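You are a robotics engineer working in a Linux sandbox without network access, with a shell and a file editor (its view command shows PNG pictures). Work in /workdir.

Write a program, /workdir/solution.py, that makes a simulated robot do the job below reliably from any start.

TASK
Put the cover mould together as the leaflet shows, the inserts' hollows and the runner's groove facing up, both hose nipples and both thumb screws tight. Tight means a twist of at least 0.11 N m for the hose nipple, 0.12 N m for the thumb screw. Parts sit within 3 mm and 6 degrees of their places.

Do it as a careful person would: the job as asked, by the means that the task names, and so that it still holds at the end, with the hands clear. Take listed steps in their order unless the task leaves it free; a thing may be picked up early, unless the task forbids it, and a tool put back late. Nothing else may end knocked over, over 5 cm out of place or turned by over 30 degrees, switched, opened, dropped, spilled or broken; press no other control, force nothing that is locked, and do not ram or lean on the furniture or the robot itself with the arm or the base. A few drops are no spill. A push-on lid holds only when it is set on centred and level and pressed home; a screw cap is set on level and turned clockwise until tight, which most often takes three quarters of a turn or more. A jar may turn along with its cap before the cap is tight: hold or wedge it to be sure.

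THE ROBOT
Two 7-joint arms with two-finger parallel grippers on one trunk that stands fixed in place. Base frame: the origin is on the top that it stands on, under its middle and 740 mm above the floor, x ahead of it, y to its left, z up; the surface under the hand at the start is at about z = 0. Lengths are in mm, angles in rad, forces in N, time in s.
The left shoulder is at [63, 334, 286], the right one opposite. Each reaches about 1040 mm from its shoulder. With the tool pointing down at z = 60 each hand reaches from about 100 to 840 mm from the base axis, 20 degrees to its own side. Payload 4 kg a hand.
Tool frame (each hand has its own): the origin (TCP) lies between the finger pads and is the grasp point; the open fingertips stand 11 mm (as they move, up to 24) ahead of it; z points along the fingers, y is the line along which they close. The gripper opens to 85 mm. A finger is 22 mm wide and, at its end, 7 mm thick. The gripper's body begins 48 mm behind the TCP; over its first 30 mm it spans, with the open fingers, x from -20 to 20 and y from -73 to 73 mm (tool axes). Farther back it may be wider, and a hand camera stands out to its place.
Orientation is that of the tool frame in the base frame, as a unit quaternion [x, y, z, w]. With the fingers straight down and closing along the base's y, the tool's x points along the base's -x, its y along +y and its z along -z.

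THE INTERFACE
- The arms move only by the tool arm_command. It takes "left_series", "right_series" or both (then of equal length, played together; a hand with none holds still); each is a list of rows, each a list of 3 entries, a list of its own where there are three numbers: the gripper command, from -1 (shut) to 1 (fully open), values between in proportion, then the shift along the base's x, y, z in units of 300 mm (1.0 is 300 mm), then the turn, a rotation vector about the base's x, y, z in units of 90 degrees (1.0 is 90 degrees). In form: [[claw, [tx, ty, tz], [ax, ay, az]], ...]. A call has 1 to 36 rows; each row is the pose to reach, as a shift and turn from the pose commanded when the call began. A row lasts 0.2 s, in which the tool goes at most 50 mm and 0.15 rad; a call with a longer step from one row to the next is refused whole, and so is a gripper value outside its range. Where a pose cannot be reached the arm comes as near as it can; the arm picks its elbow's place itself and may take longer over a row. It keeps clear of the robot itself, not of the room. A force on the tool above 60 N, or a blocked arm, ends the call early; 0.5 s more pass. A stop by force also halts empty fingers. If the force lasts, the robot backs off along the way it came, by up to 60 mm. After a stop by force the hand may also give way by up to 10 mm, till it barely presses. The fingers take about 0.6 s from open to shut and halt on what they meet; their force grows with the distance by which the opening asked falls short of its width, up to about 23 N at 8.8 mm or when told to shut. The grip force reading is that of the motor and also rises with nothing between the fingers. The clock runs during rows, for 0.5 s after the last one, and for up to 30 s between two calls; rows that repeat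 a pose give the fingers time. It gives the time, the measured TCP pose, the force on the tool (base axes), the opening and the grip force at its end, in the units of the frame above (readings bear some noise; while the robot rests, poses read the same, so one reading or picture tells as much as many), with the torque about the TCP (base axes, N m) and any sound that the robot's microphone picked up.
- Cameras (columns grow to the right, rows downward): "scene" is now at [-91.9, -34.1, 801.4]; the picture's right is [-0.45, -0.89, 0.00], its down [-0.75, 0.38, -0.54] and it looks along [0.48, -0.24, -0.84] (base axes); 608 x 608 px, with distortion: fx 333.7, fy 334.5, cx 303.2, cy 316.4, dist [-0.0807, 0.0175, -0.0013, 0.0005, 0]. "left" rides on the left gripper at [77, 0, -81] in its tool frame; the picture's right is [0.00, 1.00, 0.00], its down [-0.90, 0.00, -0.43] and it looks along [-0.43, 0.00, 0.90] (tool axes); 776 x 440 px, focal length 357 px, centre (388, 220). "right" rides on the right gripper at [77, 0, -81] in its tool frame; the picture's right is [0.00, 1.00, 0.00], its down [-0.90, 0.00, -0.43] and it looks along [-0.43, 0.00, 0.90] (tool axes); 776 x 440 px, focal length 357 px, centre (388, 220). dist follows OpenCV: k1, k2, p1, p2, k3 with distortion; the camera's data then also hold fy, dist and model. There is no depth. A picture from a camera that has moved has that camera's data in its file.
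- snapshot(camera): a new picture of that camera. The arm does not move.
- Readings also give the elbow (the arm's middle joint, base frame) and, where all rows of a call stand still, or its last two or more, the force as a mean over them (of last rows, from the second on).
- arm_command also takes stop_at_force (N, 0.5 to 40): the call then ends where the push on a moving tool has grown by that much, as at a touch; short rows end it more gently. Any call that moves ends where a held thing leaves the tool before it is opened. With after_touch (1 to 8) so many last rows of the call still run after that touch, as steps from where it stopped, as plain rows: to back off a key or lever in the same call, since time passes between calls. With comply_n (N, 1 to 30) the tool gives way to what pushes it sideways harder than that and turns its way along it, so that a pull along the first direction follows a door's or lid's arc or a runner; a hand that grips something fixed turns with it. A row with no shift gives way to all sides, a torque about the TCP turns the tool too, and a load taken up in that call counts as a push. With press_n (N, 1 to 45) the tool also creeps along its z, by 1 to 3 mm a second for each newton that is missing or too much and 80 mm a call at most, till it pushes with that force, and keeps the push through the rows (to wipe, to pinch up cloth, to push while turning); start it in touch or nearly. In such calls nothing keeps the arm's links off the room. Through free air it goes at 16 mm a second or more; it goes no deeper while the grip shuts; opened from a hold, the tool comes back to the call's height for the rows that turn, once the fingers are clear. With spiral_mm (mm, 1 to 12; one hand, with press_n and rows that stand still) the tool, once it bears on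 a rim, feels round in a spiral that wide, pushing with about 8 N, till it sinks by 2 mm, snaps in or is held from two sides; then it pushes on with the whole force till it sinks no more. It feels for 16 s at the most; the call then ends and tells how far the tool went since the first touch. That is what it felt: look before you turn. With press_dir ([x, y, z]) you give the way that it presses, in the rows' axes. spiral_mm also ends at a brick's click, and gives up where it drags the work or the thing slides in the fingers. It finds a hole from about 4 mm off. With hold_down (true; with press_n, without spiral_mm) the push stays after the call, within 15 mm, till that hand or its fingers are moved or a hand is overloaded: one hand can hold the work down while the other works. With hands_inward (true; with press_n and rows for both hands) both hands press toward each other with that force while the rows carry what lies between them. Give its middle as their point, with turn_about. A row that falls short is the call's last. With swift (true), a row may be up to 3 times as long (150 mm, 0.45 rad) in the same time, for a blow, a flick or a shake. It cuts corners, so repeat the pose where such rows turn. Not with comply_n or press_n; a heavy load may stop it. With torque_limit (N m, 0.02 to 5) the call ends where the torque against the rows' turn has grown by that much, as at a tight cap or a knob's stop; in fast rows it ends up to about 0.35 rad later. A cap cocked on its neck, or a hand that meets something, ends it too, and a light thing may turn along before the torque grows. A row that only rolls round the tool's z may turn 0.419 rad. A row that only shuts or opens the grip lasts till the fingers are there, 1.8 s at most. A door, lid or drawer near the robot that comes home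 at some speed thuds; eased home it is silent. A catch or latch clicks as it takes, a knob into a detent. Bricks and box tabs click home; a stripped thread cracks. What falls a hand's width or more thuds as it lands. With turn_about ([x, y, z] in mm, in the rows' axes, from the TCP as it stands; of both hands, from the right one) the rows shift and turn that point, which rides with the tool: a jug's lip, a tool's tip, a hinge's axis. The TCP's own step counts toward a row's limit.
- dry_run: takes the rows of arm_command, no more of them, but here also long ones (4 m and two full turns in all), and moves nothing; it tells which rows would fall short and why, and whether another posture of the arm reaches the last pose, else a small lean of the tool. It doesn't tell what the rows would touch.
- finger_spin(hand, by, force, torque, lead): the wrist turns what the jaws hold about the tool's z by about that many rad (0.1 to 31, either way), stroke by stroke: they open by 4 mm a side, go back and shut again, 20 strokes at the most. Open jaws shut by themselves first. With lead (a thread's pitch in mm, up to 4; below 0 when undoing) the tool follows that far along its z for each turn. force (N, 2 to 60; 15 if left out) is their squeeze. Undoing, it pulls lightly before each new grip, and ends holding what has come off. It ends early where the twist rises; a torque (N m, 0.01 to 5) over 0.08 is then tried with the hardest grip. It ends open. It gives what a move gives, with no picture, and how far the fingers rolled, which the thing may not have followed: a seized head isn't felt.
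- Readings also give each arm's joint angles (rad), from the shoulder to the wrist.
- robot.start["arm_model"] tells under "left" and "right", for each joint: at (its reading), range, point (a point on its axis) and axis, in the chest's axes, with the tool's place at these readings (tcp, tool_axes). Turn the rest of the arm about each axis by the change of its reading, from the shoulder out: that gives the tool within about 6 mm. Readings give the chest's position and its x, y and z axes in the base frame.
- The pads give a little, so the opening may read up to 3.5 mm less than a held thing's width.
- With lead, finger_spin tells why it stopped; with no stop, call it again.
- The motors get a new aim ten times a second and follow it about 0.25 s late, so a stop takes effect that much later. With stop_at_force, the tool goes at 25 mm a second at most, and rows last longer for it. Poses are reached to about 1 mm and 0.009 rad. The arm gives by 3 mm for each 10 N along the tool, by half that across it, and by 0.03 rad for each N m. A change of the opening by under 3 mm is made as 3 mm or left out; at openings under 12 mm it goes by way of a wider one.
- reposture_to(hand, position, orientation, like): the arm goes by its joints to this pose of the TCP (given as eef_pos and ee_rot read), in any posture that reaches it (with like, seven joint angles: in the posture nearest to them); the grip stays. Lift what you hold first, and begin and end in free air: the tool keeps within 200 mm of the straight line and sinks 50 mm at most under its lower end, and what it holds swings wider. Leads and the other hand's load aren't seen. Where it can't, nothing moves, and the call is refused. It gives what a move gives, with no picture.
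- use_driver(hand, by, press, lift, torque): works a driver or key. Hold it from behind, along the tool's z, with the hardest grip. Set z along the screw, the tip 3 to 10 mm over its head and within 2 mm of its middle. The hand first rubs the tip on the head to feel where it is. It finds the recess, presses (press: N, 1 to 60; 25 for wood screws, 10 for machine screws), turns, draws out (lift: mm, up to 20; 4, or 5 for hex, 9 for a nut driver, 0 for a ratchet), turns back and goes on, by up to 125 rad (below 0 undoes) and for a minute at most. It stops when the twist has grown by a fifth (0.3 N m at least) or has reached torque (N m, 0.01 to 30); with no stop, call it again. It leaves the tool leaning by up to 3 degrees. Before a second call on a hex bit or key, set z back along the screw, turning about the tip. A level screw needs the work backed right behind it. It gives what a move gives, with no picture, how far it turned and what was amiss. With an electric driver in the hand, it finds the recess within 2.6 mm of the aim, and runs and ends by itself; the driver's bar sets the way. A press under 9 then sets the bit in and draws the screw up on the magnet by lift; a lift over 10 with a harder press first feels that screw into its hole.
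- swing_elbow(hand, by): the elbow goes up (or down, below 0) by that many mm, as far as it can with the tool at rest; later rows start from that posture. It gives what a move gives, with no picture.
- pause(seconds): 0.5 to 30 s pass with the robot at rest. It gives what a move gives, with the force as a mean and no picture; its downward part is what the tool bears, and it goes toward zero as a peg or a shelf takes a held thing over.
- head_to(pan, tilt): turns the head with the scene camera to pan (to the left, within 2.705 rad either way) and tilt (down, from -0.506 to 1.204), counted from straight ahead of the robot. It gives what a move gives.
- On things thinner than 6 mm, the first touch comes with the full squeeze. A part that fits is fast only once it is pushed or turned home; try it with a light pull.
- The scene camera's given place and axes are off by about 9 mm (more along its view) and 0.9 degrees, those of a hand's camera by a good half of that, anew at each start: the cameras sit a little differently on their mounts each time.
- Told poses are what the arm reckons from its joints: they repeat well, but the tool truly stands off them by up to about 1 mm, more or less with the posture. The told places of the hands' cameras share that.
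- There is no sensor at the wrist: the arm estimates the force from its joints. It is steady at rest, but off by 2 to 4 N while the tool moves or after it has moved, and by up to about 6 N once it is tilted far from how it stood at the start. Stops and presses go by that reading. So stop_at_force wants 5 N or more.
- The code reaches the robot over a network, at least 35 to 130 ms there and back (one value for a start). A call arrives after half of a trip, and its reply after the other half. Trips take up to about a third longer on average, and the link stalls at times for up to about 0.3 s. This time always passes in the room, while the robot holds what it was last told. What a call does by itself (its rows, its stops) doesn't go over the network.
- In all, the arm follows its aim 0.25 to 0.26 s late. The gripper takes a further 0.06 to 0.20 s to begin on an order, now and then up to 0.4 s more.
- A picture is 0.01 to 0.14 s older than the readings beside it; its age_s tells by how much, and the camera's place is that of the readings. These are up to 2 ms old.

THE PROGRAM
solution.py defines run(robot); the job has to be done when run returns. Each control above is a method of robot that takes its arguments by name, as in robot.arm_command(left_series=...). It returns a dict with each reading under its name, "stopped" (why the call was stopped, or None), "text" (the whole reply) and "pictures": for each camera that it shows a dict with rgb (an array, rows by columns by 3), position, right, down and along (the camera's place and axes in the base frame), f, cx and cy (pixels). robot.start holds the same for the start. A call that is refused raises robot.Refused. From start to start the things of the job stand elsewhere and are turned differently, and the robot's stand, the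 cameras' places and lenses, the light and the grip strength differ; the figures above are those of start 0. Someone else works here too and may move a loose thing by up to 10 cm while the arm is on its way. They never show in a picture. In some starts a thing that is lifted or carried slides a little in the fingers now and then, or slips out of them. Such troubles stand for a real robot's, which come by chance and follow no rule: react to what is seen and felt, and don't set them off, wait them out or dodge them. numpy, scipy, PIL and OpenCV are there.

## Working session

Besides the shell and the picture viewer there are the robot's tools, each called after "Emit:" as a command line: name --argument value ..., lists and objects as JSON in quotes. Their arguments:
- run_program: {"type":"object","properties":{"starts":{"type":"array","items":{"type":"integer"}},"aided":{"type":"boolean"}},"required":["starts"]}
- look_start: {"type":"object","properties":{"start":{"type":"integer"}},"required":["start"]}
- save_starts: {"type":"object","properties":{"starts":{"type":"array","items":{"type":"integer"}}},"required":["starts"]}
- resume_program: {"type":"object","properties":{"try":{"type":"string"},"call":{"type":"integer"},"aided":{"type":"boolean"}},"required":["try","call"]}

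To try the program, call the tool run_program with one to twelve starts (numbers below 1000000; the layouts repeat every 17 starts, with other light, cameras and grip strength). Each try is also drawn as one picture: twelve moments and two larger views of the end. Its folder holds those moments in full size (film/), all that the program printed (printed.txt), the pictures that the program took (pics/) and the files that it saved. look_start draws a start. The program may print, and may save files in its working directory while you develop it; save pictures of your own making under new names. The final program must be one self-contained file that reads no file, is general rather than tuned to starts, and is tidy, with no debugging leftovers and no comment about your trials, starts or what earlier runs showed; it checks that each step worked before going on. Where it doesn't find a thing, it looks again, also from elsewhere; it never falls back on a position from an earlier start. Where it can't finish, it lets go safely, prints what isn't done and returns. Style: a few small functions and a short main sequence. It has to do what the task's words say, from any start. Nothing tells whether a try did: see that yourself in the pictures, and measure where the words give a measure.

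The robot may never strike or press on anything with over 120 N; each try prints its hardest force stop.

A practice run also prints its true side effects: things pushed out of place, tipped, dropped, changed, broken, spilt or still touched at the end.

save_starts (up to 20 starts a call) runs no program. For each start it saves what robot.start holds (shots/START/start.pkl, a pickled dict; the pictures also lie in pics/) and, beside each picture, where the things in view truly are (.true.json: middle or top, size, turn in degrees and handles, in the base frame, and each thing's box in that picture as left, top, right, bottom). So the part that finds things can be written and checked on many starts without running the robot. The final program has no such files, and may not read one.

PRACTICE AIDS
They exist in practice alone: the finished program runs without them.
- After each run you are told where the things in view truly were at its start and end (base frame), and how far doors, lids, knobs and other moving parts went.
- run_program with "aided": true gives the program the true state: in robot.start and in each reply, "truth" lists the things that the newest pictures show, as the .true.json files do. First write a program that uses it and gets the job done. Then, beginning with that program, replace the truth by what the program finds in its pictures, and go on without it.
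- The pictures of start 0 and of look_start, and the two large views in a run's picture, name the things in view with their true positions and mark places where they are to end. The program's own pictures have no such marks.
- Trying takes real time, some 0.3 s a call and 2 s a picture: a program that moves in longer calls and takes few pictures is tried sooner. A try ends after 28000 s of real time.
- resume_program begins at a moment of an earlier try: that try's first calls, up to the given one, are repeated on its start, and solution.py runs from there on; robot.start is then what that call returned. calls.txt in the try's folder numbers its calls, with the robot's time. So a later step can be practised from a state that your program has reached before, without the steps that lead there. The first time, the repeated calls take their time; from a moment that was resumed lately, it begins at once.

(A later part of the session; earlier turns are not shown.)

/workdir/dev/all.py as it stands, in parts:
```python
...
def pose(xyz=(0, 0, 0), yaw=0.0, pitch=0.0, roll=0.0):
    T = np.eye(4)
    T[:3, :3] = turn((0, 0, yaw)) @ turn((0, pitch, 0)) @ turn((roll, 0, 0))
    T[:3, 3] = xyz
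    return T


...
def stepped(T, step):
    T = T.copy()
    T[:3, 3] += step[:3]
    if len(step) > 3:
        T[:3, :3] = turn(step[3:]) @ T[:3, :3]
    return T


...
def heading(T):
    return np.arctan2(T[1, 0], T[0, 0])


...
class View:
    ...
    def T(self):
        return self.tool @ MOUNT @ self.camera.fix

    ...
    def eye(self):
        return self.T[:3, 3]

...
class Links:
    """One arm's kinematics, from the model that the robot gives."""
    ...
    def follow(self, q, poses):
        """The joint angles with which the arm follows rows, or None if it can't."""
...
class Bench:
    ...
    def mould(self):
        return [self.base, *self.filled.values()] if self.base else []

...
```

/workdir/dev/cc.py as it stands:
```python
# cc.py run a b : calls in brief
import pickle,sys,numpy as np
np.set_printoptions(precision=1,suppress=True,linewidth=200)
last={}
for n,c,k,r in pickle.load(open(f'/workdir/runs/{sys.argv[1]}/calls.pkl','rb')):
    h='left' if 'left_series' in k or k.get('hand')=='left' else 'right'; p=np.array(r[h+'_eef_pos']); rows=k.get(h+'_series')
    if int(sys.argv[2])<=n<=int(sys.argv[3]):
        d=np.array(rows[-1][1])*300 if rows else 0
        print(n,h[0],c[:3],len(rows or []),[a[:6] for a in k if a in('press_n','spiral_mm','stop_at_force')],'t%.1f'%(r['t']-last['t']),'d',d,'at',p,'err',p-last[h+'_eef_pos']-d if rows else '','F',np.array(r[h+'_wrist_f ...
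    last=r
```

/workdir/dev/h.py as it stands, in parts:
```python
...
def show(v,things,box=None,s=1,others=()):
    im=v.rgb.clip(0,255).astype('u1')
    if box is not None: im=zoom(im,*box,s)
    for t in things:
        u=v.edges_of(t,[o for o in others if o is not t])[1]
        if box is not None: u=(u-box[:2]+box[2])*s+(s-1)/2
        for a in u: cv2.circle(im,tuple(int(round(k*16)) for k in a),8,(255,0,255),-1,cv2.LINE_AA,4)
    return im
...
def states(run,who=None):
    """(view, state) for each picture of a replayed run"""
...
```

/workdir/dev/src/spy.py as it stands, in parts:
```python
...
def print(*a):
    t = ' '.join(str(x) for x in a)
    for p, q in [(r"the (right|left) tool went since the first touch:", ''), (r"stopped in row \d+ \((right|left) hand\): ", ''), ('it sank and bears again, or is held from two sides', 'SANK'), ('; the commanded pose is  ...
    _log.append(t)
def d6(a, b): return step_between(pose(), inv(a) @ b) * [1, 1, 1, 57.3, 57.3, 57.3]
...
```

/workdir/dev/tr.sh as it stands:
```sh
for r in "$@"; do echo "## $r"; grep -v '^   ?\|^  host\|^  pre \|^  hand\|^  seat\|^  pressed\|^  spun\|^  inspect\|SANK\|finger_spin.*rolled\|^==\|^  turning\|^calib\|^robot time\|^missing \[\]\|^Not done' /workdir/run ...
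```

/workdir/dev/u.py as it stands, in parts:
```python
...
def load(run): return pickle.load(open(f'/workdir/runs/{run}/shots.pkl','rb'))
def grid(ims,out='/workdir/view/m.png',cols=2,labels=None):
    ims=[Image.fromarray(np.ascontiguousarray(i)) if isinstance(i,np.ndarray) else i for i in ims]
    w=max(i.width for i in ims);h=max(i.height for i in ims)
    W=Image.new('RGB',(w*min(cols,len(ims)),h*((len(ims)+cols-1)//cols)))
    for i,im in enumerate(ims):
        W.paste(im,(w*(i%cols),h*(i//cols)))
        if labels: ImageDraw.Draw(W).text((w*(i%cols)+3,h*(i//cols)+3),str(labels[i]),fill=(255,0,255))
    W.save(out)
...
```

```bash
cd /workdir/dev; cat > c1.py <<'E'
from h import *
run=sys.argv[1]; ims=[];lab=[]
st=pickle.load(open(f'/workdir/runs/{run}/states.pkl','rb'))
a,b=int(sys.argv[2]),int(sys.argv[3])
ns=[n for n in st if a<=n<=b]
for v,s in states(run,ns):
    print(v.n,s.who,v.eye.round(),d6(pose(),v.camera.fix),s.mould and s.mould[0].T[:3,3], s.mould and heading(s.mould[0].T))
    ims.append(cv2.resize(show(v,s.mould[:1]),None,fx=.66,fy=.66,interpolation=cv2.INTER_AREA)); lab.append(v.n)
grid(ims[:9],cols=3,labels=lab)
E
OMP_NUM_THREADS=1 python c1.py 013_start32 0 28
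```

```text
2 look [239. 276. 518.] [0. 0. 0. 0. 0. 0.] [] []
10 look [ 334. -284.  521.] [0. 0. 0. 0. 0. 0.] [] []
12 look [ 316. -342.  360.] [0. 0. 0. 0. 0. 0.] [ 293.99 -320.4     0.  ] -0.00642611782694413
15 look [ 293. -258.  263.] [-7.53  6.51  8.05  1.86  3.28 -8.76] [ 293.99 -320.4     0.  ] -0.00642611782694413
17 look [ 324. -336.  197.] [  7.33  -3.08  12.53  -0.42   0.31 -13.33] [ 293.99 -320.4     0.  ] -0.00642611782694413
19 look [ 296. -280.  177.] [  3.69  -7.71  11.78  -1.62   1.41 -15.55] [ 293.99 -320.4     0.  ] -0.00642611782694413
23 look [ 332. -438.  176.] [ 11.35 -10.17  11.24  -1.89   0.21 -17.56] [ 293.99 -320.4     0.  ] -0.00642611782694413
```

View /workdir/view/m.png

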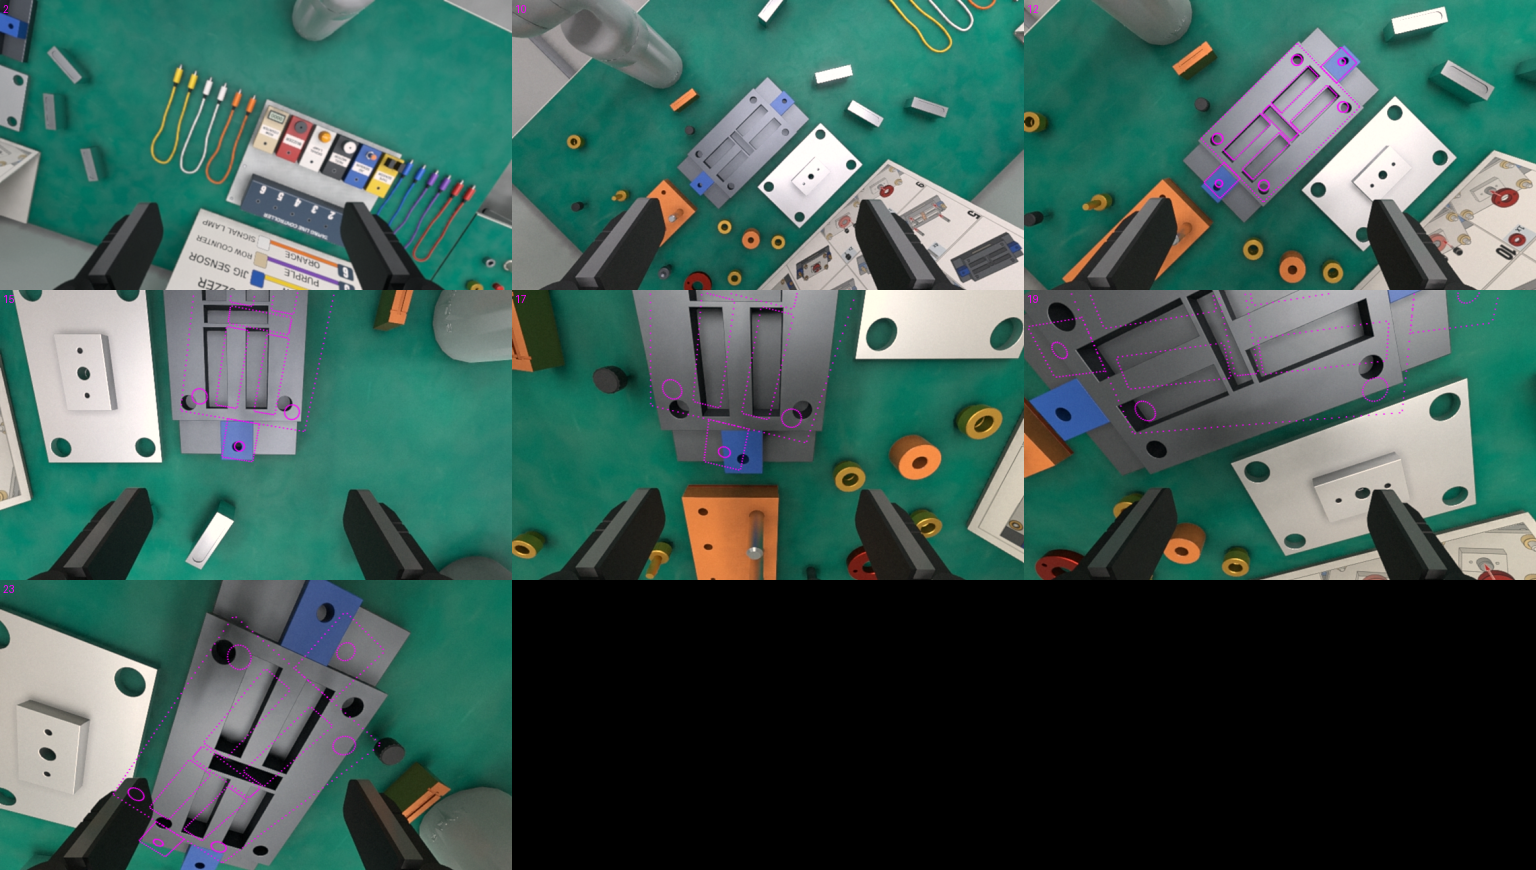

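```bash
cd /workdir/dev; N=45 W=190 sh tr.sh 013_start26 013_start27 013_start33
```

```text
## 013_start26
  examined hose nipple [ 0.27 -0.73 0.27 -1.2 -0.19 0 ] 0.79 []
  examined hose nipple [ 0.1 0.11 1.39 -0.24 -0.07 0 ] 0.77 []
DROP tplate 5 12
   #291 arm_command {} 5.0s []
MISS [ 0.34 0.07 32. 0 0 0 ] [ 0.87 0.39 -0.05 1.92 0.03 0.83 0.63]
Setback: the held thing left the tool @ [300.3 -19.9 154.3] 0.0 # 291
  comb top plate [386. 2.28 50.38] [ 0.66 -0.05 0.75] 0.76 933 934 [([386.0, 2.0, 49.0], -94.0, 41)]
  found top plate [386. 2.28 50.38] [ 0.66 -0.05 0.75] 0.76 [([386.0, 2.0, 49.0], -94.0, 41)]
  examined thumb screw [ 1.14 -1.64 1.03 -3.5 -1.71 0.18] 0.64 []
Setback: the thumb screw is no longer where it was @ [290.4 474.1 76. ] 32.1 # 438
  comb thumb screw [267.95 481.13 2.08] [-1. -0.04 0.05] 0.37 320 318 []
  seek thumb screw None []
  seek thumb screw [299.96 -70.17 0 ] []
  comb thumb screw [284.16 -17.47 63.18] [-0.96 0.21 -0.19] 0.64 49 306 []
  seek thumb screw [299.96 29.83 0 ] []
  comb thumb screw [284.25 -25.63 60.2 ] [-0.76 -0.64 -0.13] 0.79 34 227 []
  seek thumb screw [299.37 -70.31 42. ] []
  comb thumb screw [284.92 -12.81 58.75] [-0.9 0.44 0.06] 0.65 35 239 []
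  seek thumb screw [299.2 29.69 42. ] []
  comb thumb screw [284.94 -20.86 67.24] [-0.94 -0.1 -0.33] 0.47 69 276 []
  seek thumb screw [ 284.78 -239.06 0 ] []
  comb thumb screw [ 316.72 -205.64 4.87] [-0.5 -0.48 0.72] 0.59 40 342 []
  seek thumb screw [ 284.75 -339.06 0 ] []
  found thumb screw [ 209.32 -424.7 15. ] [0 0 1.] 0.67 []
  examined thumb screw [ 0.71 0.25 1.4 0.56 0.71 -0.08] 0.68 []
  examined guide pillar [-1.16 -2.66 1. -1.51 -0.25 -0.01] 0.77 [([345.0, -99.0, 42.0], -11.0, 2)]
  found guide pillar [ 344.65 -100.02 42.99] [0 0.03 1. ] 0.77 [([345.0, -99.0, 42.0], -11.0, 2)]
Setback: the guide pillar doesn't sit in its place @ [ 325.3 -106.1 142.5] 85.2 # 573
=> guide pillar right [ 344.65 -100.02 42.99] 1.0 lean 0.80 w 14 # 586
Setback: the grip on the guide pillar reads 0 mm @ [365.3 -76.7 77.2] 0.0 # 590
  comb guide pillar [ 346.66 -104.73 42.73] [-0.08 0.15 0.98] 0.80 100 148 [([345.0, -99.0, 42.0], -12.0, 3)]
  found guide pillar [ 346.66 -104.73 42.73] [-0.08 0.15 0.98] 0.8 [([345.0, -99.0, 42.0], -12.0, 3)]
=> guide pillar right [ 346.66 -104.73 42.73] 1.0 lean 0.80 w 14 # 605
   #606 arm_command {} 34.4s ['the right upper arm leant on something, up to 89 N', 'hardest press of base, trunk or arm so far: 70 N', 'stops so far: 1', 'the arm was blocked (upper arm on 
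MISS [-22.3 23.22 11.54 -0.09 0.04 0.09] [-0.09 0.48 -0.45 2.14 -0.56 0.69 -1.08]
Setback: the arm was blocked (upper arm on something outside) @ [326.9 -95.1 137.1] 28.5 # 606
   #607 arm_command {} 2.0s ['hardest press of base, trunk or arm so far: 70 N', 'stops so far: 1']
   #608 arm_command {} 4.2s ['hardest press of base, trunk or arm so far: 70 N', 'stops so far: 1']
   #609 arm_command {} 1.4s ['hardest press of base, trunk or arm so far: 70 N', 'stops so far: 1']
   #611 arm_command {} 4.4s ['hardest press of base, trunk or arm so far: 70 N', 'stops so far: 1']
   #613 arm_command {} 6.0s ['hardest press of base, trunk or arm so far: 70 N', 'stops so far: 1']
   #615 arm_command {} 3.8s ['hardest press of base, trunk or arm so far: 70 N', 'stops so far: 1']
   #617 arm_command {} 4.5s ['hardest press of base, trunk or arm so far: 70 N', 'stops so far: 1']
   #619 arm_command {} 1.6s ['hardest press of base, trunk or arm so far: 70 N', 'stops so far: 1']
   #620 reposture_to  11.5s ['hardest press of base, trunk or arm so far: 70 N', 'stops so far: 1']
## 013_start27
missing ['stand'] [] # 48
  SLID
  found stand [ 456.92 -152.69 12. ] [0 0 1.] 0.52 []
  examined hose nipple [-0.1 -0.53 0.3 -0.22 0.18 0 ] 0.8 []
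  examined hose nipple [-0.07 0.21 1.49 0.51 0.2 0 ] 0.76 [([300.0, 101.0, 43.0], 143.0, 0)]
  examined hose nipple [-0.15 -0.35 0.58 -1.15 0.72 -0.1 ] 0.8 [([300.0, 101.0, 43.0], 143.0, 0)]
  gone stand [ 456.92 -152.69 12. ] 0.22 1 []
  found stand [ 454.49 -151.73 12. ] [0 0 1.] 0.71 []
  examined cavity insert [-0.31 -0.58 -0.07 -0.16 1.02 -0.16] 0.77 [([319.0, -67.0, 27.0], -90.0, 0)]
  examined top plate [-2.32 -1.46 -0.23 0 -0.02 -0.11] 0.85 [([298.0, -21.0, 52.0], -90.0, 0)]
  found top plate [298.01 -20.19 51.77] [0 0 1.] 0.85 [([298.0, -21.0, 52.0], -90.0, 0)]
Setback: the top plate doesn't sit in its place @ [305.1 -20.6 211.1] 84.8 # 321
  gone stand [ 454.49 -151.73 12. ] 0.12 2 []
Setback: the grip on the guide bush reads 0 mm @ [ 380. -225.3 32.5] 0.0 # 358
  found guide bush [ 389.59 -298.41 9. ] [0 0 1.] 0.74 [([388.0, -299.0, 9.0], 147.0, 0)]
  found stand [ 456.15 -153.52 12. ] [0 0 1.] 0.58 []
  SLID
DROP gbush 12 16
   #392 arm_command {} 6.4s []
MISS [ 0.09 0.22 30.4 0 0 0 ] [ 1.27 0.47 0.24 1.79 -0.14 0.89 -1.76]
Setback: the held thing left the tool @ [253.1 58.1 154.1] 0.0 # 392
  comb guide bush [170.48 29.74 13.1 ] [ 0.2 -0.89 0.41] 0.72 407 407 [([171.0, 29.0, 13.0], 134.0, 63)]
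  found guide bush [170.48 29.74 13.1 ] [ 0.2 -0.89 0.41] 0.72 [([171.0, 29.0, 13.0], 134.0, 63)]
  examined guide pillar [-0.81 1.24 0.27 2.5 -1.33 -0.05] 0.83 [([253.0, -98.0, 42.0], -59.0, 3)]
  gone stand [ 456.15 -153.52 12. ] 0.17 1 []
  found stand [ 458.58 -146.24 12. ] [0 0 1.] 0.62 []
   #453 arm_command {'stop_at_force': 8} 3.0s ["TOUCH"]
MISS [-0.01 0.07 1.02 0 0 0 ] [ 0.73 1.38 -1.18 1.48 0.87 1.74 2.4 ]
Setback: TOUCH @ [174.5 7.6 29.3] 41.6 # 453
  examined guide pillar [ 0.75 -2.77 1.11 -0.24 -3.26 0.03] 0.9 [([253.0, -98.0, 42.0], -59.0, 3)]
  found guide pillar [252.21 -99.24 43.06] [-0.06 0 1. ] 0.9 [([253.0, -98.0, 42.0], -59.0, 3)]
Setback: the guide pillar doesn't sit in its place @ [269. -80.8 142. ] 85.3 # 480
  gone stand [ 458.58 -146.24 12. ] 0.12 2 []
  examined guide pillar [-0.03 0.12 0.43 1.06 -2.46 0.02] 0.92 [([253.0, 58.0, 42.0], -102.0, 3)]
  examined guide pillar [-0.56 -4.06 0.73 0.5 -1.25 -0.01] 0.9 [([345.0, -98.0, 42.0], -13.0, 3)]
  found guide pillar [343.36 -99.63 42.72] [-0.02 -0.01 1. ] 0.9 [([345.0, -98.0, 42.0], -13.0, 3)]
Setback: the guide pillar doesn't sit in its place @ [330.8 -81.4 142.1] 85.3 # 507
  examined guide bush [ 0.79 -0.05 -0.26 -1.52 -1.56 0.02] 0.87 [([253.0, -98.0, 51.0], -136.0, 0)]
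  examined guide bush [-0.31 -0.63 0.16 -1.8 2.72 0.06] 0.89 [([345.0, -99.0, 51.0], -102.0, 0)]
=> guide pillar left [252.21 -99.24 43.06] 1.0 lean 0.80 w 14 # 536
  found stand [ 449.82 -148.69 12. ] [ 0 0 1.] 0.79 []
Setback: the grip on the guide pillar reads 25 mm @ [255.9 -79.8 76.4] 24.8 # 540
  comb guide pillar [252.54 -98.04 41.76] [-0.07 -0.04 1. ] 0.96 84 131 [([253.0, -98.0, 42.0], -56.0, 3)]
  found guide pillar [252.54 -98.04 41.76] [-0.07 -0.04 1. ] 0.96 [([253.0, -98.0, 42.0], -56.0, 3)]
=> guide pillar left [343.36 -99.63 42.72] 1.0 lean 0.30 w 14 # 557
## 013_start33
  examined hose nipple [-6.21 4.92 -0.15 0.35 -0.2 0 ] 0.39 []
Setback: the hose nipple doesn't sit in its place @ [ 218.6 -258.8 127.4] 85.1 # 156
  gone guide pillar [ 210.2 -362.71 34. ] 0.11 3 [([210.0, -363.0, 34.0], -90.0, 0)]
  gone guide pillar [ 210.2 -312.86 34. ] 0.13 3 [([210.0, -313.0, 34.0], -90.0, 0)]
  gone thumb screw [ 259.66 -366.49 15. ] 0.15 3 []
  gone locating ring [ 325.24 -368.28 5. ] 0.14 2 [([325.0, -368.0, 5.0], 103.0, 0)]
  gone thumb screw [ 330.75 -304.44 15. ] 0.11 3 []
  gone stand [ 355.21 -249.9 12. ] 0.1 3 []
  found hose nipple [ 48.82 -93.06 20. ] [0 0 1.] 0.82 []
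  comb guide pillar [ 188.5 -240.98 18.96] [0.14 0.15 0.98] 0.46 148 227 []
  comb locating ring [ 320.32 -369.11 4.61] [-0.01 0 1. ] 0.41 555 556 [([325.0, -368.0, 5.0], 103.0, 0)]
  comb thumb screw [ 198.41 -232.36 36.31] [-0.08 -0.2 0.98] 0.45 238 238 []
  examined runner bar [ 2.28 -6.24 -0.23 -17.54 10.32 -0.75] 0.35 [([200.0, -120.0, 27.0], -90.0, 0)]
Setback: the runner bar doesn't sit in its place @ [ 185. -104.2 114. ] 85.1 # 177
  gone top plate [358.62 -80.62 10. ] 0.15 2 [([359.0, -81.0, 10.0], -89.0, 0)]
  gone sprue bush [ 61.25 -159.05 15. ] 0.16 2 [([61.0, -159.0, 15.0], 63.0, 0)]
  gone hose nipple [ 60.42 -87.4 20. ] 0.13 3 []
  gone hose nipple [ 48.82 -93.06 20. ] 0.17 3 []
  found stand [ 347.4 -245.67 12. ] [0 0 1.] 0.77 []
  found thumb screw [ 342.72 -312.25 15. ] [0 0 -1.] 0.9 []
  comb top plate [ 201.95 -123. 40.17] [-0.02 -0.07 1. ] 0.17 797 799 []
  comb runner bar [ 192.41 -103.2 43.84] [ 0.01 -1. 0.06] 0.61 208 222 []
  found runner bar [ 192.41 -103.2 43.84] [ 0.01 -1. 0.06] 0.61 []
  comb hose nipple [ 72.02 -164.45 45.11] [0.19 0.12 0.98] 0.33 217 217 []
  comb guide pillar [ 269.91 -163.76 91.09] [-0.82 -0.07 -0.57] 0.40 192 192 []
  comb sprue bush [ 192.66 -118.67 47.02] [ 0.02 -0.99 0.13] 0.40 196 290 []
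  comb locating ring [ 184.53 -165.76 39.49] [1. 0.02 0.04] 0.41 177 292 []
  comb thumb screw [ 175.84 -140.34 57.67] [0.98 0.03 0.21] 0.37 248 249 []
  examined cavity insert [ -1.86 3.18 -0.86 -10.14 1.28 -0.84] 0.44 [([181.0, -167.0, 27.0], 90.0, 0)]
Setback: the cavity insert doesn't sit in its place @ [ 194.9 -180.2 121.3] 85.1 # 198
  gone stand [ 347.4 -245.67 12. ] 0.07 3 []
  gone thumb screw [ 342.72 -312.25 15. ] 0.14 2 []
  comb top plate [ 198.86 -148.37 49.72] [-0.99 -0.02 0.13] 0.28 396 475 []
  comb cavity insert [ 221.19 -160.16 38.83] [1. 0.01 0.03] 0.55 198 248 [([219.0, -167.0, 27.0], -90.0, 0)]
  found cavity insert [ 221.19 -160.16 38.83] [1. 0.01 0.03] 0.55 [([219.0, -167.0, 27.0], -90.0, 0)]
  comb hose nipple [ 208.97 -233.15 52.46] [0.03 0.06 1. ] 0.36 232 234 []
  comb guide pillar [ 193.93 -233.33 7.82] [-0.13 0.31 -0.94] 0.50 100 195 []
  comb sprue bush [ 199.39 -239.06 21.38] [-0.1 0.19 0.98] 0.34 362 450 []
  comb locating ring [ 199.57 -190.04 84.32] [-0.99 -0.08 0.11] 0.43 347 348 []
  comb thumb screw [ 190.24 -168.8 88.82] [ 0.99 0.01 -0.14] 0.43 249 250 []
  examined cavity insert [ 10.22 -6.7 32.24 -177.75 -2.63 18.23] 0.46 [([181.0, -73.0, 27.0], 90.0, 0)]
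Setback: the cavity insert doesn't sit in its place @ [194.5 -59.4 121. ] 85.1 # 224
  found sprue bush [ 63.36 -169.79 15. ] [ 0 0 1.] 0.8 [([61.0, -159.0, 15.0], 63.0, 0)]
  comb top plate [ 201.2 -116.11 38.97] [-0.08 0.01 1. ] 0.14 682 783 []
  comb cavity insert [211.57 -84.63 55.43] [-0.09 -0.01 1. ] 0.46 255 283 [([219.0, -73.0, 27.0], 90.0, 0)]
```

```bash
cd /workdir/dev; head -75 /workdir/runs/013_start33/log.txt | cut -c1-220 | grep -v '^   ?'; python cc.py 013_start33 125 160
```

```text
calib right 5 [ 200.32 -119.43 0 ] 0.0009 0.95 [-0.91 2.72 3.72 0.44 0.86 -0.1 ]
missing [] [('stand', ([ 355., -250., 12.]), 0.44)] # 43
== runner bar right [190.25 118.91 15. ] 1.0 lean 0.00 w 14 # 43
  pre [ 0.38 -0.56 0 0 0 0.01] 0.94
  hand (([-0.1, 0 , 0 ]), 0.79) (([-0.22, 0.13, -0.76]), 0.86) 14.0 [(([-0.22, 0.39, 0 ]), 0)]
  host [-0.27 -0.14 -0.02] 0.86 354
  pressed {} [ 0.18 0.2 0.2 -0.23 0 0.02] [-0.7 -1.8 4.4] 14.0
  host [ 0.01 -0.17 -0.05] 0.98 458
  seat 0.0 [-0.09 0.12 -0.42] 0.86 [([200.0, -120.0, 27.0], -90.0, 0)]
== cavity insert right [273.66 127.24 15. ] 1.0 lean 0.20 w 20 # 57
  pre [-0.26 -0.69 0 0 0 -0.02] 0.78
  hand (([ 0.23, 0 , 0 ]), 0.84) (([ 0.19, -0.74, 1.55]), 0.84) 20.0 [(([ 0.52, -0.2 , 0.07]), 0)]
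  host [-0.19 0.08 0.01] 0.95 151
  pressed {} [ 0.21 -0.46 0.24 -0.07 0.37 0.27] [ 0.2 -0.3 4. ] 20.0
  host [ 0.1 0.14 -0.05] 0.89 183
  seat 0.0 [ 0.03 -0.6 0 ] 0.96 [([181.0, -167.0, 27.0], 90.0, 0)]
== cavity insert right [121.51 152.04 15. ] 1.0 lean 0.00 w 20 # 69
  pre [ 0.27 0.64 0 0 0 0 ] 0.84
  hand (([-0.27, 0 , 0 ]), 0.97) (([-0.2 , -0.11, -0.01]), 0.97) 20.0 [(([0.42, 0.1 , 0.11]), 1)]
  host [ 0.04 -0.19 0.02] 0.94 118
  pressed {} [-0.17 0.03 0.3 0.16 0 0.13] [-0.1 1. 3. ] 20.0
  host [-0.11 -0.38 0.03] 0.89 157
  seat 0.0 [-0.3 -0.08 -0.1 ] 0.94 [([181.0, -73.0, 27.0], 90.0, 0)]
== cavity insert right [-11.16 141.06 15. ] 1.0 lean 0.10 w 20 # 81
  pre [ 0.65 -0.19 0 0 0 -0.68] 0.89
  hand (([-0.42, 0 , 0 ]), 0.78) (([-0.28, -0.04, -0.7 ]), 0.92) 20.0 [(([-0.72, 0.04, -0.31]), 1)]
  host [0.09 0.26 0.01] 0.9 95
  pressed {} [-0.08 -0.71 0.05 -0.03 0.08 -0.15] [-0.2 -3.2 5.4] 20.0
  host [-0.16 0.31 -0.03] 0.89 154
  seat 0.0 [ 0.08 -0.15 -0.46] 0.93 [([219.0, -167.0, 27.0], -90.0, 0)]
== cavity insert right [416.44 176.75 15. ] 1.0 lean 0.00 w 20 # 94
  pre [-0.8 0.64 0 0 0 0.04] 0.89
  hand (([-0.3, 0 , 0 ]), 0.96) (([-0.17, -0.16, -0.35]), 0.98) 20.0 [(([0.34, 0.45, 0 ]), 1)]
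  host [ 0.01 0.04 -0.03] 0.91 97
  pressed {} [ 0.16 0.35 0 0.16 -0.32 -0.12] [-0.5 -1.3 6.5] 20.0
  host [ 0.13 -0.26 0.05] 0.89 138
  seat 0.0 [ 0.23 0.47 -0.25] 0.96 [([219.0, -73.0, 27.0], 90.0, 0)]
== hose nipple right [ 314.41 -216.5 20. ] 1.0 lean 0.30 w 22.2 # 106
  pre [-0.05 -0.31 0 0 0 0 ] 0.93
  hand (([-0.05, 0 , 0 ]), 0.89) (([-0.06, 0.06, 0.38]), 0.89) 22.1 [(([ 0.26, -0.19, 0.33]), 0)]
  host [ 0.05 0.03 -0.05] 0.97 166
  pressed {} [-0.06 -0.63 0.25 0.02 0.08 0.03] [ 1.8 -1.8 8.9] 22.1
  host [ 0.25 0.15 -0.11] 0.99 141
  seat 0.0 [-1.39 -2.68 0 ] 0.61 []
  seat 1.875 [-0.79 -1.64 0 ] 0.84 []
  seat 3.75 [-0.07 -0.35 0 ] 0.89 []
  turning left lean 0.00
calib left 5 [ 196.12 -114.13 0 ] 0.0211 0.5 [ 0.38 -5.76 4.66 -0.77 0.31 -1.16]
  host [ 0.12 -2.75 -0.59] 0.16 -10
   #143 finger_spin  62.8s ['fingers rolled: 16.808', 'strokes: 6']
126 l arm 20 [] t5.2 d [-67.4 111.2 -80.6] at [199.3  -7.9 173.2] err [0.2 0.3 0.3] F [-1.2  0.5 -1.9] 85.1 
128 l arm 2 [] t1.5 d [0. 0. 0.] at [199.3  -7.9 173.2] err [0. 0. 0.] F [-1.   0.5 -2.2] 85.1 
129 l rep 0 [] t10.1 d 0 at [ 194.5 -203.6  128.4] err  F [-0.7  0.9  0.1] 85.1 
130 l arm 3 [] t1.1 d [ 1.2  0.2 -0. ] at [ 195.4 -203.9  128.1] err [-0.3 -0.5 -0.3] F [-0.9  0.4 -0.3] 85.1 
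132 l arm 2 [] t1.6 d [0. 0. 0.] at [ 195.4 -203.9  128.2] err [0.  0.  0.1] F [-0.6  0.4 -0.2] 85.1 
133 l rep 0 [] t14.8 d 0 at [ 261.6 -118.8  109.5] err  F [-0.8 -1.5  1.2] 85.1 
134 l arm 3 [] t1.2 d [ 1.3  0.6 -0. ] at [ 262.8 -118.   109.3] err [-0.1  0.2 -0.2] F [-1.2 -1.   1. ] 85.1 
136 l arm 2 [] t1.5 d [0. 0. 0.] at [ 262.8 -118.   109.3] err [0. 0. 0.] F [-1.1 -0.8  0.9] 85.1 
137 l rep 0 [] t8.0 d 0 at [ 188.9 -156.2  109.2] err  F [-0.8 -0.6  0.3] 85.1 
138 l arm 3 [] t1.2 d [1.3 0.2 0. ] at [ 190.  -156.5  109.2] err [-0.2 -0.5 -0. ] F [-1.1 -0.1  0.5] 85.1 
140 l arm 14 [] t4.5 d [ 10.3 -84.   -6.3] at [ 200.  -240.9  103.3] err [-0.3 -0.4  0.4] F [ 0.  -1.9 -0.4] 34.7 
142 l arm 6 ['stop_a'] t2.8 d [  0.1   0.1 -45. ] at [ 200.6 -240.3   57.9] err [ 0.5  0.5 -0.4] F [-1.6 -1.1  2.5] 34.7 
143 l fin 0 [] t62.8 d 0 at [ 199.8 -240.8   56.5] err  F [-0.9 -0.7  0.4] 32.9 
144 l arm 1 [] t0.8 d [0. 0. 0.] at [ 199.8 -240.8   56.5] err [0. 0. 0.] F [-0.9 -0.5  0.5] 32.9 
145 l arm 3 [] t1.2 d [ 0.  0. 48.] at [ 199.9 -240.3  104. ] err [ 0.1  0.5 -0.5] F [-1.  -1.  -1.4] 32.9 
147 l arm 2 [] t1.4 d [ 0.  0. 20.] at [ 200.1 -240.   123.7] err [ 0.2  0.3 -0.3] F [-1.  -1.9  0.8] 32.9 
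148 l rep 0 [] t2.4 d 0 at [ 221.8 -204.5   98.4] err  F [-2.4 -1.9 -0.5] 32.9 
149 l rep 0 [] t2.3 d 0 at [ 249.  -241.3  123.7] err  F [ 0.5 -1.  -0.6] 32.9 
150 l arm 3 [] t1.2 d [  1.    0.7 -13.8] at [ 249.2 -240.4  111.1] err [-0.8  0.2  1.2] F [-0.1 -1.6 -1.1] 32.9 
151 l arm 1 [] t1.3 d [0. 0. 0.] at [ 249.1 -240.4  110.9] err [-0.1  0.  -0.2] F [-0.2 -1.8 -1. ] 85.1 
153 l arm 17 [] t4.3 d [-39.2  23.7  16.6] at [ 210.4 -217.2  127.6] err [ 0.5 -0.5  0.1] F [-1.1 -1.7  0.8] 85.1 
155 l arm 31 [] t7.9 d [  8.3 -41.9  -0.1] at [ 218.6 -258.8  127.4] err [-0.1  0.3 -0.1] F [-1.8  0.1 -0.3] 85.1 
157 l arm 7 [] t2.6 d [ 0.   0.  12.7] at [ 218.7 -258.8  140. ] err [ 0.1  0.  -0.1] F [-2.2 -0.5  0.1] 85.1 
158 l arm 14 [] t3.4 d [58.8 -0.1 23.8] at [ 277.3 -258.6  164.1] err [-0.2  0.3  0.3] F [ 0.1 -1.4 -1.4] 85.1 
160 l arm 17 [] t4.3 d [-61.7  -7.6  11.2] at [ 215.5 -266.5  175.3] err [-0.1 -0.3 -0. ] F [-1.1 -1.5  1.8] 85.1 
```

```bash
cd /workdir/dev; python cc.py 013_start26 600 608; python - <<'E'
import pickle,numpy as np
np.set_printoptions(precision=2,suppress=True,linewidth=200)
C=pickle.load(open('/workdir/runs/013_start26/calls.pkl','rb'))
for n,c,k,r in C:
    if n in(603,604,606): print(n,r['right_joint angles'],r['right_elbow'],r['stopped'])
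from h import *
prev=[r for n,c,k,r in C if n<606][-1]; k=[k for n,c,k,r in C if n==606][0]
st=pickle.load(open('/workdir/runs/013_start26/start.pkl','rb'))
L=Links(st['arm_model']['right'],st['chest position']); print(L.limits.T)
T=pose(prev['right_eef_pos']); T[:3,:3]=Rotation.from_quat(prev['right_ee_rot']).as_matrix()
P=[stepped(T,np.r_[np.array(r[1])*300,np.array(r[2])*np.pi/2]) for r in k['right_series']]
for p,q in zip(P,L.follow(np.array(prev['right_joint angles']),P)): print(p[:3,3].round(),q)
E
grep -n -A12 '== top plate' /workdir/runs/013_start27/log.txt | cut -c1-200 | head -40
```

```text
600 r arm 14 [] t25.2 d [-116.6   74.4    8.7] at [241.7 -20.3 183.6] err [ 0.4 -0.1 -0.2] F [-1.7 -0.6  1.5] 85.2 
602 r arm 17 [] t4.6 d [61.7  7.6 11.3] at [303.2 -12.8 195.1] err [-0.2 -0.1  0.2] F [-1.1 -1.6 -1.1] 85.2 
604 r arm 25 [] t6.0 d [ -0.  -15.1  -0. ] at [303.4 -27.8 195.3] err [0.2 0.1 0.2] F [-1.3 -0.2 -1.5] 85.2 
606 r arm 13 [] t34.4 d [ 46.  -90.6 -69.6] at [326.9 -95.1 137.1] err [-22.5  23.3  11.4] F [-0.7 -0.6 -2.2] 28.5 stopped in row 10 (right hand): the arm 
607 r arm 7 [] t2.0 d [0.  0.  2.9] at [326.7 -94.9 139.8] err [-0.2  0.2 -0.2] F [-1.6 -1.3 -2.4] 28.5 
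608 r arm 17 [] t4.2 d [-45.8  51.2  23.8] at [280.6 -43.8 164. ] err [-0.3 -0.1  0.4] F [-1.4 -1.3  1. ] 28.5 
604 [0.902, 0.314, 0.017, 1.869, -0.007, 0.955, -2.059] [145.0, -230.9, 686.1] None
606 [-0.087, 0.482, -0.447, 2.142, -0.565, 0.693, -1.077] [251.1, -352.9, 660.1] stopped in row 10 (right hand): the arm was blocked (upper arm on something outside); the commanded pose is now the measured one
[[-3.05 -2.2  -3.05  0.03 -3.05 -2.04 -3.05]
 [ 3.05  2.2   3.05  2.53  3.05  2.04  3.05]]
[303. -28. 195.] [ 0.9   0.31  0.02  1.87 -0.    0.95 -2.06]
[303. -28. 195.] [ 0.9   0.31  0.02  1.87 -0.    0.95 -2.06]
[303. -28. 195.] [ 0.9   0.31  0.02  1.87 -0.    0.95 -2.06]
[299. -47. 184.] [ 0.76  0.33 -0.01  1.91 -0.14  0.96 -1.85]
[297. -61. 174.] [ 0.62  0.34 -0.03  1.95 -0.27  0.95 -1.64]
[300. -73. 162.] [ 0.46  0.37 -0.06  2.01 -0.42  0.91 -1.41]
[310. -84. 150.] [ 0.31  0.4  -0.09  2.08 -0.56  0.86 -1.17]
[327. -97. 138.] [ 0.15  0.44 -0.13  2.14 -0.71  0.8  -0.93]
[ 346. -114.  128.] [-0.01  0.48 -0.17  2.2  -0.86  0.74 -0.7 ]
[ 349. -118.  126.] [-0.03  0.49 -0.18  2.21 -0.89  0.73 -0.65]
[ 349. -118.  126.] [-0.03  0.49 -0.18  2.21 -0.89  0.73 -0.65]
[ 349. -118.  126.] [-0.03  0.49 -0.18  2.21 -0.89  0.73 -0.65]
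[ 349. -118.  126.] [-0.03  0.49 -0.18  2.21 -0.89  0.73 -0.65]
174:== top plate right [452.45 18.51 10. ] 1.0 lean 0.00 w 44 # 302
175-  pre [-0.94 0.42 0 0 0 -0.04] 0.91
176-  hand (([ 0.21, 0 , 0 ]), 0.95) (([0.22, 0.03, 0.09]), 0.95) 44.1 [(([-0.28, -0.11, 0.6 ]), 0)]
177-  host [-3. -3. 0] 0.0 0
178-  pressed {} [ 0.34 -0.13 0.3 0.08 0.24 0.22] [-0.7 -1.6 5.3] 44.1
179-  host [1.73 1.94 0.31] 0.96 37
180-  seat 0.0 [-2.31 -1.86 -0.01] 0.94 [([298.0, -21.0, 52.0], -90.0, 0)]
181-  host [1.53 1.57 0.47] 0.82 115
182-  examined top plate [-2.32 -1.46 -0.23 0 -0.02 -0.11] 0.85 [([298.0, -21.0, 52.0], -90.0, 0)]
183-  found top plate [298.01 -20.19 51.77] [0 0 1.] 0.85 [([298.0, -21.0, 52.0], -90.0, 0)]
184-Setback: the top plate doesn't sit in its place
185-TROUBLE [305.1 -20.6 211.1] 84.8 # 321
186-  gone stand [ 454.49 -151.73 12. ] 0.12 2 []
--
215:== top plate right [298.01 -20.19 51.77] 1.0 lean 0.00 w 44 # 342
216-  pre [ 0.04 -0.32 0 0 0 -0.09] 0.95
217-  hand (([ 0.07, 0 , 0 ]), 0.94) (([ 0.04, 0.08, -0.06]), 0.94) 44.1 [(([-0.74, 0.23, -0.14]), 0)]
218-  host [-3. -3. 0] 0.0 0
219-  pressed {} [ 0.19 -0.09 0.37 0.08 0.08 -0.22] [-0.3 0.3 3.1] 44.1
220-  host [1.77 1.59 0.25] 0.9 14
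221-  seat 0.0 [-0.17 0.04 -0.17] 0.92 [([298.0, -21.0, 52.0], -90.0, 0)]
222-== guide bush right [ 379.17 -225.29 9. ] 1.0 lean 0.00 w 27.6 # 354
223-  pre [ 0.69 -0.95 0 0 0 0 ] 0.88
224-Setback: the grip on the guide bush reads 0 mm
225-TROUBLE [ 380. -225.3 32.5] 0.0 # 358
226-  found guide bush [ 389.59 -298.41 9. ] [0 0 1.] 0.74 [([388.0, -299.0, 9.0], 147.0, 0)]
227-   ? [ 454. -148.] 1269 [('stand', 0.43)]
```

```bash
cd /workdir/dev; grep calib /workdir/runs/013_start27/log.txt; cat > c2.py <<'E'
from h import *
import glob,os
tot=0
for d in sorted(glob.glob('/workdir/runs/0[01][9013]*')):
    if not os.path.exists(d+'/start.pkl'): continue
    C=pickle.load(open(d+'/calls.pkl','rb')); st=pickle.load(open(d+'/start.pkl','rb')); prev=st
    Ls={h:Links(st['arm_model'][h],st['chest position']) for h in('left','right')}
    for L in Ls.values(): L.excess=lambda q,*a:0*q
    for n,c,k,r in C:
        h='left' if 'left_series' in k else 'right'
        if c=='arm_command' and len(k)==1 and len(k[h+'_series'])>2 and 'held' not in (r['stopped'] or ''):
            T=pose(prev[h+'_eef_pos']); T[:3,:3]=Rotation.from_quat(prev[h+'_ee_rot']).as_matrix()
            P=[stepped(T,np.r_[np.array(x[1])*300,np.array(x[2])*np.pi/2]) for x in k[h+'_series']]
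            path=Ls[h].follow(np.array(prev[h+'_joint angles']),P); tot+=1
            q=np.array(r[h+'_joint angles'])
            if not path or abs(path[-1][2]-q[2])>.08: print(d[-11:],n,h[0],len(P),np.array(prev[h+'_joint angles']),'->',q,path and round(path[-1][2],2),P[-1][:3,3].round())
        prev=r
print(tot)
E
OMP_NUM_THREADS=1 python c2.py | cut -c1-200 | tail -50
```

```text
calib right 5 [300.29 -18.92 0 ] 0.0045 0.92 [ 0.73 -1.61 -4.03 0.3 0.33 -0.51]
calib left 5 [298.79 -20.28 0 ] -0.0011 0.95 [ 5.25 -1.03 2.04 0.11 -0.08 0.08]
013_start31 505 r 13 [ 0.59  0.13  0.27  2.32 -0.05  0.71  0.64] -> [-0.61  0.29 -0.29  2.4  -0.54  0.68  2.35] 0.25 [ 298. -291.  129.]
013_start31 513 r 17 [ 0.23  0.09 -0.13  2.4   0.02  0.65  0.02] -> [-1.16  0.22 -0.77  2.37 -0.35  0.81  2.22] 0.02 [ 273. -311.  164.]
013_start31 528 r 11 [ 0.36  0.06 -0.04  2.2   0.01  0.87 -1.19] -> [ 1.06  0.36  0.41  2.3   0.45  0.69 -2.22] 0.02 [ 327. -251.  126.]
013_start31 530 r 17 [ 1.06  0.36  0.41  2.3   0.45  0.69 -2.22] -> [-0.19  0.2  -0.35  2.3   0.11  0.66 -0.24] 0.07 [ 324. -298.  142.]
013_start31 568 r 14 [ 0.45  0.12  0.11  2.33 -0.02  0.69  0.56] -> [-0.76  0.32 -0.48  2.39 -0.46  0.64  2.27] 0.09 [ 298. -290.  129.]
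013_start31 580 r 3 [ 1.38  0.7   1.55  2.43 -0.92  0.95 -3.05] -> [ 1.5   0.77  1.85  2.35 -0.81  1.19 -3.05] 1.75 [ 298. -240.  154.]
013_start31 596 r 17 [ 1.1   0.26  0.01  2.44  0.68  0.71 -2.46] -> [-0.52  0.18 -0.96  2.38  0.24  0.67 -0.23] -0.09 [ 274. -251.  145.]
013_start31 623 r 11 [ 0.44  0.07  0.    2.2  -0.01  0.88  0.74] -> [-0.78  0.3  -0.25  2.4  -0.65  0.62  2.28] 0.24 [ 324. -344.  126.]
013_start31 654 r 3 [ 1.41  0.74  1.59  2.42 -0.92  0.98 -3.06] -> [ 1.5   0.81  1.87  2.34 -0.81  1.23 -3.06] 1.78 [ 299. -241.  155.]
013_start31 685 r 12 [-0.03  0.15 -0.38  2.2   0.08  0.81  0.77] -> [-1.01  0.18 -0.76  2.3  -0.4   0.86  2.1 ] -0.3 [ 300. -278.  184.]
013_start31 756 r 12 [-0.18  0.14 -0.5   2.36  0.11  0.66  0.77] -> [-1.33  0.34 -1.    2.31 -0.18  0.79  2.04] -0.46 [ 287. -324.  164.]
013_start31 791 r 17 [ 1.13  0.26  0.04  2.44  0.67  0.7  -2.44] -> [-0.5   0.18 -0.96  2.38  0.26  0.67 -0.26] -0.06 [ 273. -250.  145.]
013_start31 802 r 3 [ 1.38  0.71  1.55  2.42 -0.93  0.95 -3.05] -> [ 1.49  0.78  1.85  2.35 -0.82  1.21 -3.06] 1.75 [ 300. -241.  153.]
013_start31 817 r 17 [ 1.11  0.26  0.01  2.43  0.67  0.71 -2.46] -> [-0.51  0.19 -0.96  2.38  0.25  0.67 -0.25] -0.08 [ 273. -251.  145.]
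013_start31 855 r 3 [ 1.52  0.76  1.56  2.38 -0.95  1.   -3.06] -> [ 1.62  0.82  1.83  2.3  -0.85  1.24 -3.06] 1.73 [ 297. -197.  155.]
013_start31 884 r 12 [ 0.67  0.18  0.24  2.15 -0.06  0.82  0.78] -> [-0.32  0.12  0.01  2.32 -0.53  0.93  2.27] 0.38 [ 300. -278.  184.]
013_start31 895 r 3 [ 1.49  0.72  1.51  2.38 -0.94  0.97 -3.06] -> [ 1.6   0.79  1.79  2.3  -0.84  1.21 -3.06] 1.69 [ 302. -200.  153.]
013_start31 917 r 3 [ 1.5   0.73  1.54  2.38 -0.93  0.99 -3.06] -> [ 1.61  0.8   1.81  2.3  -0.84  1.22 -3.06] 1.71 [ 299. -199.  155.]
013_start31 938 r 12 [ 0.67  0.18  0.22  2.15 -0.05  0.82  0.78] -> [-0.25  0.12  0.08  2.32 -0.54  0.93  2.28] 0.38 [ 300. -279.  184.]
013_start31 944 r 20 [ 0.28  0.08 -0.15  2.19  0.01  0.88 -0.04] -> [ 1.03  0.26  0.02  2.46  0.52  0.76 -2.63] -0.09 [ 233. -251.  126.]
013_start31 946 r 18 [ 1.03  0.26  0.02  2.46  0.52  0.76 -2.63] -> [-0.64  0.28 -0.9   2.32  0.21  0.87 -0.43] -0.05 [ 246. -297.  145.]
013_start31 957 r 3 [ 1.5   0.73  1.53  2.38 -0.94  0.98 -3.06] -> [ 1.61  0.8   1.81  2.3  -0.84  1.22 -3.06] 1.71 [ 300. -200.  154.]
013_start31 965 r 3 [ 1.49  0.66  1.45  2.37 -0.87  0.9  -2.78] -> [ 1.63  0.68  1.72  2.29 -0.77  1.11 -2.81] 1.64 [ 300. -199.  155.]
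013_start31 980 r 3 [ 1.5   0.74  1.54  2.38 -0.94  0.99 -3.05] -> [ 1.6   0.8   1.82  2.3  -0.84  1.23 -3.05] 1.72 [ 300. -200.  154.]
013_start31 1001 r 12 [ 0.67  0.18  0.22  2.15 -0.05  0.82  0.77] -> [-0.33  0.12 -0.    2.32 -0.53  0.93  2.27] 0.38 [ 300. -279.  184.]
013_start31 1012 r 3 [ 1.51  0.74  1.54  2.38 -0.94  0.99 -3.06] -> [ 1.61  0.81  1.82  2.3  -0.84  1.23 -3.06] 1.72 [ 299. -198.  154.]
013_start31 1042 r 17 [ 1.18  0.32  0.02  2.33  0.61  0.76 -2.45] -> [-0.41  0.28 -1.09  2.33  0.39  0.71 -0.57] -0.21 [ 273. -209.  145.]
013_start31 1063 r 12 [ 0.46  0.07  0.02  2.2  -0.01  0.87  0.74] -> [-0.86  0.28 -0.25  2.44 -0.43  0.74  2.55] 0.31 [ 252. -347.  126.]
013_start31 1081 r 17 [ 1.19  0.32  0.03  2.32  0.6   0.76 -2.44] -> [-0.36  0.26 -1.02  2.33  0.35  0.7  -0.52] -0.2 [ 274. -209.  145.]
013_start31 1109 r 3 [ 1.5   0.76  1.55  2.37 -0.94  1.02 -3.06] -> [ 1.6   0.82  1.82  2.29 -0.84  1.25 -3.06] 1.72 [ 298. -198.  154.]
013_start31 1119 r 17 [ 0.55  0.17  0.06  2.27 -0.02  0.72 -0.05] -> [ 1.75  0.38  0.75  2.34  0.28  0.64 -2.05] 0.29 [ 263. -165.  129.]
013_start31 1122 r 17 [ 1.75  0.38  0.75  2.34  0.28  0.64 -2.05] -> [ 0.54  0.12  0.03  2.36  0.    0.66 -0.12] 0.42 [ 273. -209.  145.]
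013_start31 1139 r 12 [ 0.15  0.08 -0.32  2.19  0.04  0.88  0.68] -> [-1.25  0.48 -0.76  2.45 -0.11  0.55  2.17] -0.15 [ 254. -347.  100.]
013_start31 1175 r 17 [ 1.17  0.32  0.01  2.33  0.61  0.76 -2.45] -> [-0.38  0.27 -1.04  2.33  0.36  0.71 -0.53] -0.23 [ 275. -209.  145.]
013_start31 1215 r 12 [ 0.66  0.13  0.25  2.34 -0.05  0.67  0.81] -> [-0.24  0.15  0.12  2.38 -0.57  0.86  2.38] 0.4 [ 289. -282.  164.]
013_start31 1227 r 12 [ 0.48  0.06  0.09  2.21 -0.01  0.87 -1.17] -> [ 1.35  0.26  0.4   2.48  0.42  0.71 -2.48] -0.03 [ 234. -251.  126.]
013_start31 1229 r 18 [ 1.35  0.26  0.4   2.48  0.42  0.71 -2.48] -> [-0.31  0.2  -0.5   2.33  0.07  0.85 -0.24] 0.3 [ 246. -298.  146.]
013_start31 1269 r 12 [ 0.53  0.17  0.04  2.27 -0.02  0.72  0.67] -> [-0.56  0.3  -0.43  2.42 -0.58  0.59  2.23] -0.02 [ 299. -248.  129.]
013_start31 1302 r 12 [ 0.66  0.17  0.21  2.15 -0.05  0.82  0.77] -> [-0.32  0.12  0.01  2.32 -0.53  0.93  2.27] 0.37 [ 300. -278.  184.]
013_start31 1308 r 20 [ 0.23  0.08 -0.2   2.19  0.02  0.88 -0.05] -> [ 1.02  0.26  0.01  2.46  0.51  0.76 -2.62] -0.13 [ 234. -250.  126.]
013_start31 1310 r 18 [ 1.02  0.26  0.01  2.46  0.51  0.76 -2.62] -> [-0.58  0.26 -0.83  2.32  0.18  0.87 -0.39] -0.06 [ 246. -296.  146.]
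013_start31 1321 r 3 [ 1.52  0.76  1.56  2.38 -0.94  1.01 -3.06] -> [ 1.61  0.82  1.83  2.3  -0.84  1.25 -3.06] 1.73 [ 298. -198.  155.]
013_start31 1329 r 3 [ 1.51  0.73  1.54  2.38 -0.93  0.99 -3.06] -> [ 1.61  0.8   1.81  2.3  -0.84  1.23 -3.06] 1.71 [ 299. -200.  155.]
013_start31 1344 r 17 [ 1.18  0.33  0.02  2.32  0.61  0.77 -2.45] -> [-0.41  0.28 -1.08  2.33  0.39  0.71 -0.56] -0.21 [ 274. -209.  145.]
013_start33 230 l 17 [ 0.58  0.27 -0.26  2.22 -0.65  0.56  1.68] -> [ 1.53  0.42  0.42  1.81 -0.21  0.95 -0.24] 0.23 [200. -65. 175.]
013_start33 285 l 12 [ 1.46  0.75  0.21  1.32 -0.13  1.24  0.33] -> [ 1.25  0.31  0.07  2.14 -0.59  0.33  0.9 ] -0.05 [ 178. -110.  164.]
013_start33 306 r 18 [ 0.39  0.51 -0.08  2.09 -0.25  1.16 -0.29] -> [ 1.81  0.13  0.07  2.4   0.45  0.91 -2.47] -0.17 [ 137. -149.  164.]
013_start33 309 r 17 [ 1.81  0.13  0.07  2.4   0.45  0.91 -2.47] -> [ 1.1  -0.03  0.23  2.38  0.01  0.79 -0.09] 0.39 [ 197. -166.  175.]
013_start33 492 l 16 [-1.34 -0.1   0.06  1.84  0.    1.39 -0.  ] -> [-0.81  0.12 -0.18  2.43  0.66  0.79 -2.25] -0.36 [147. 554. 164.]
1979
```

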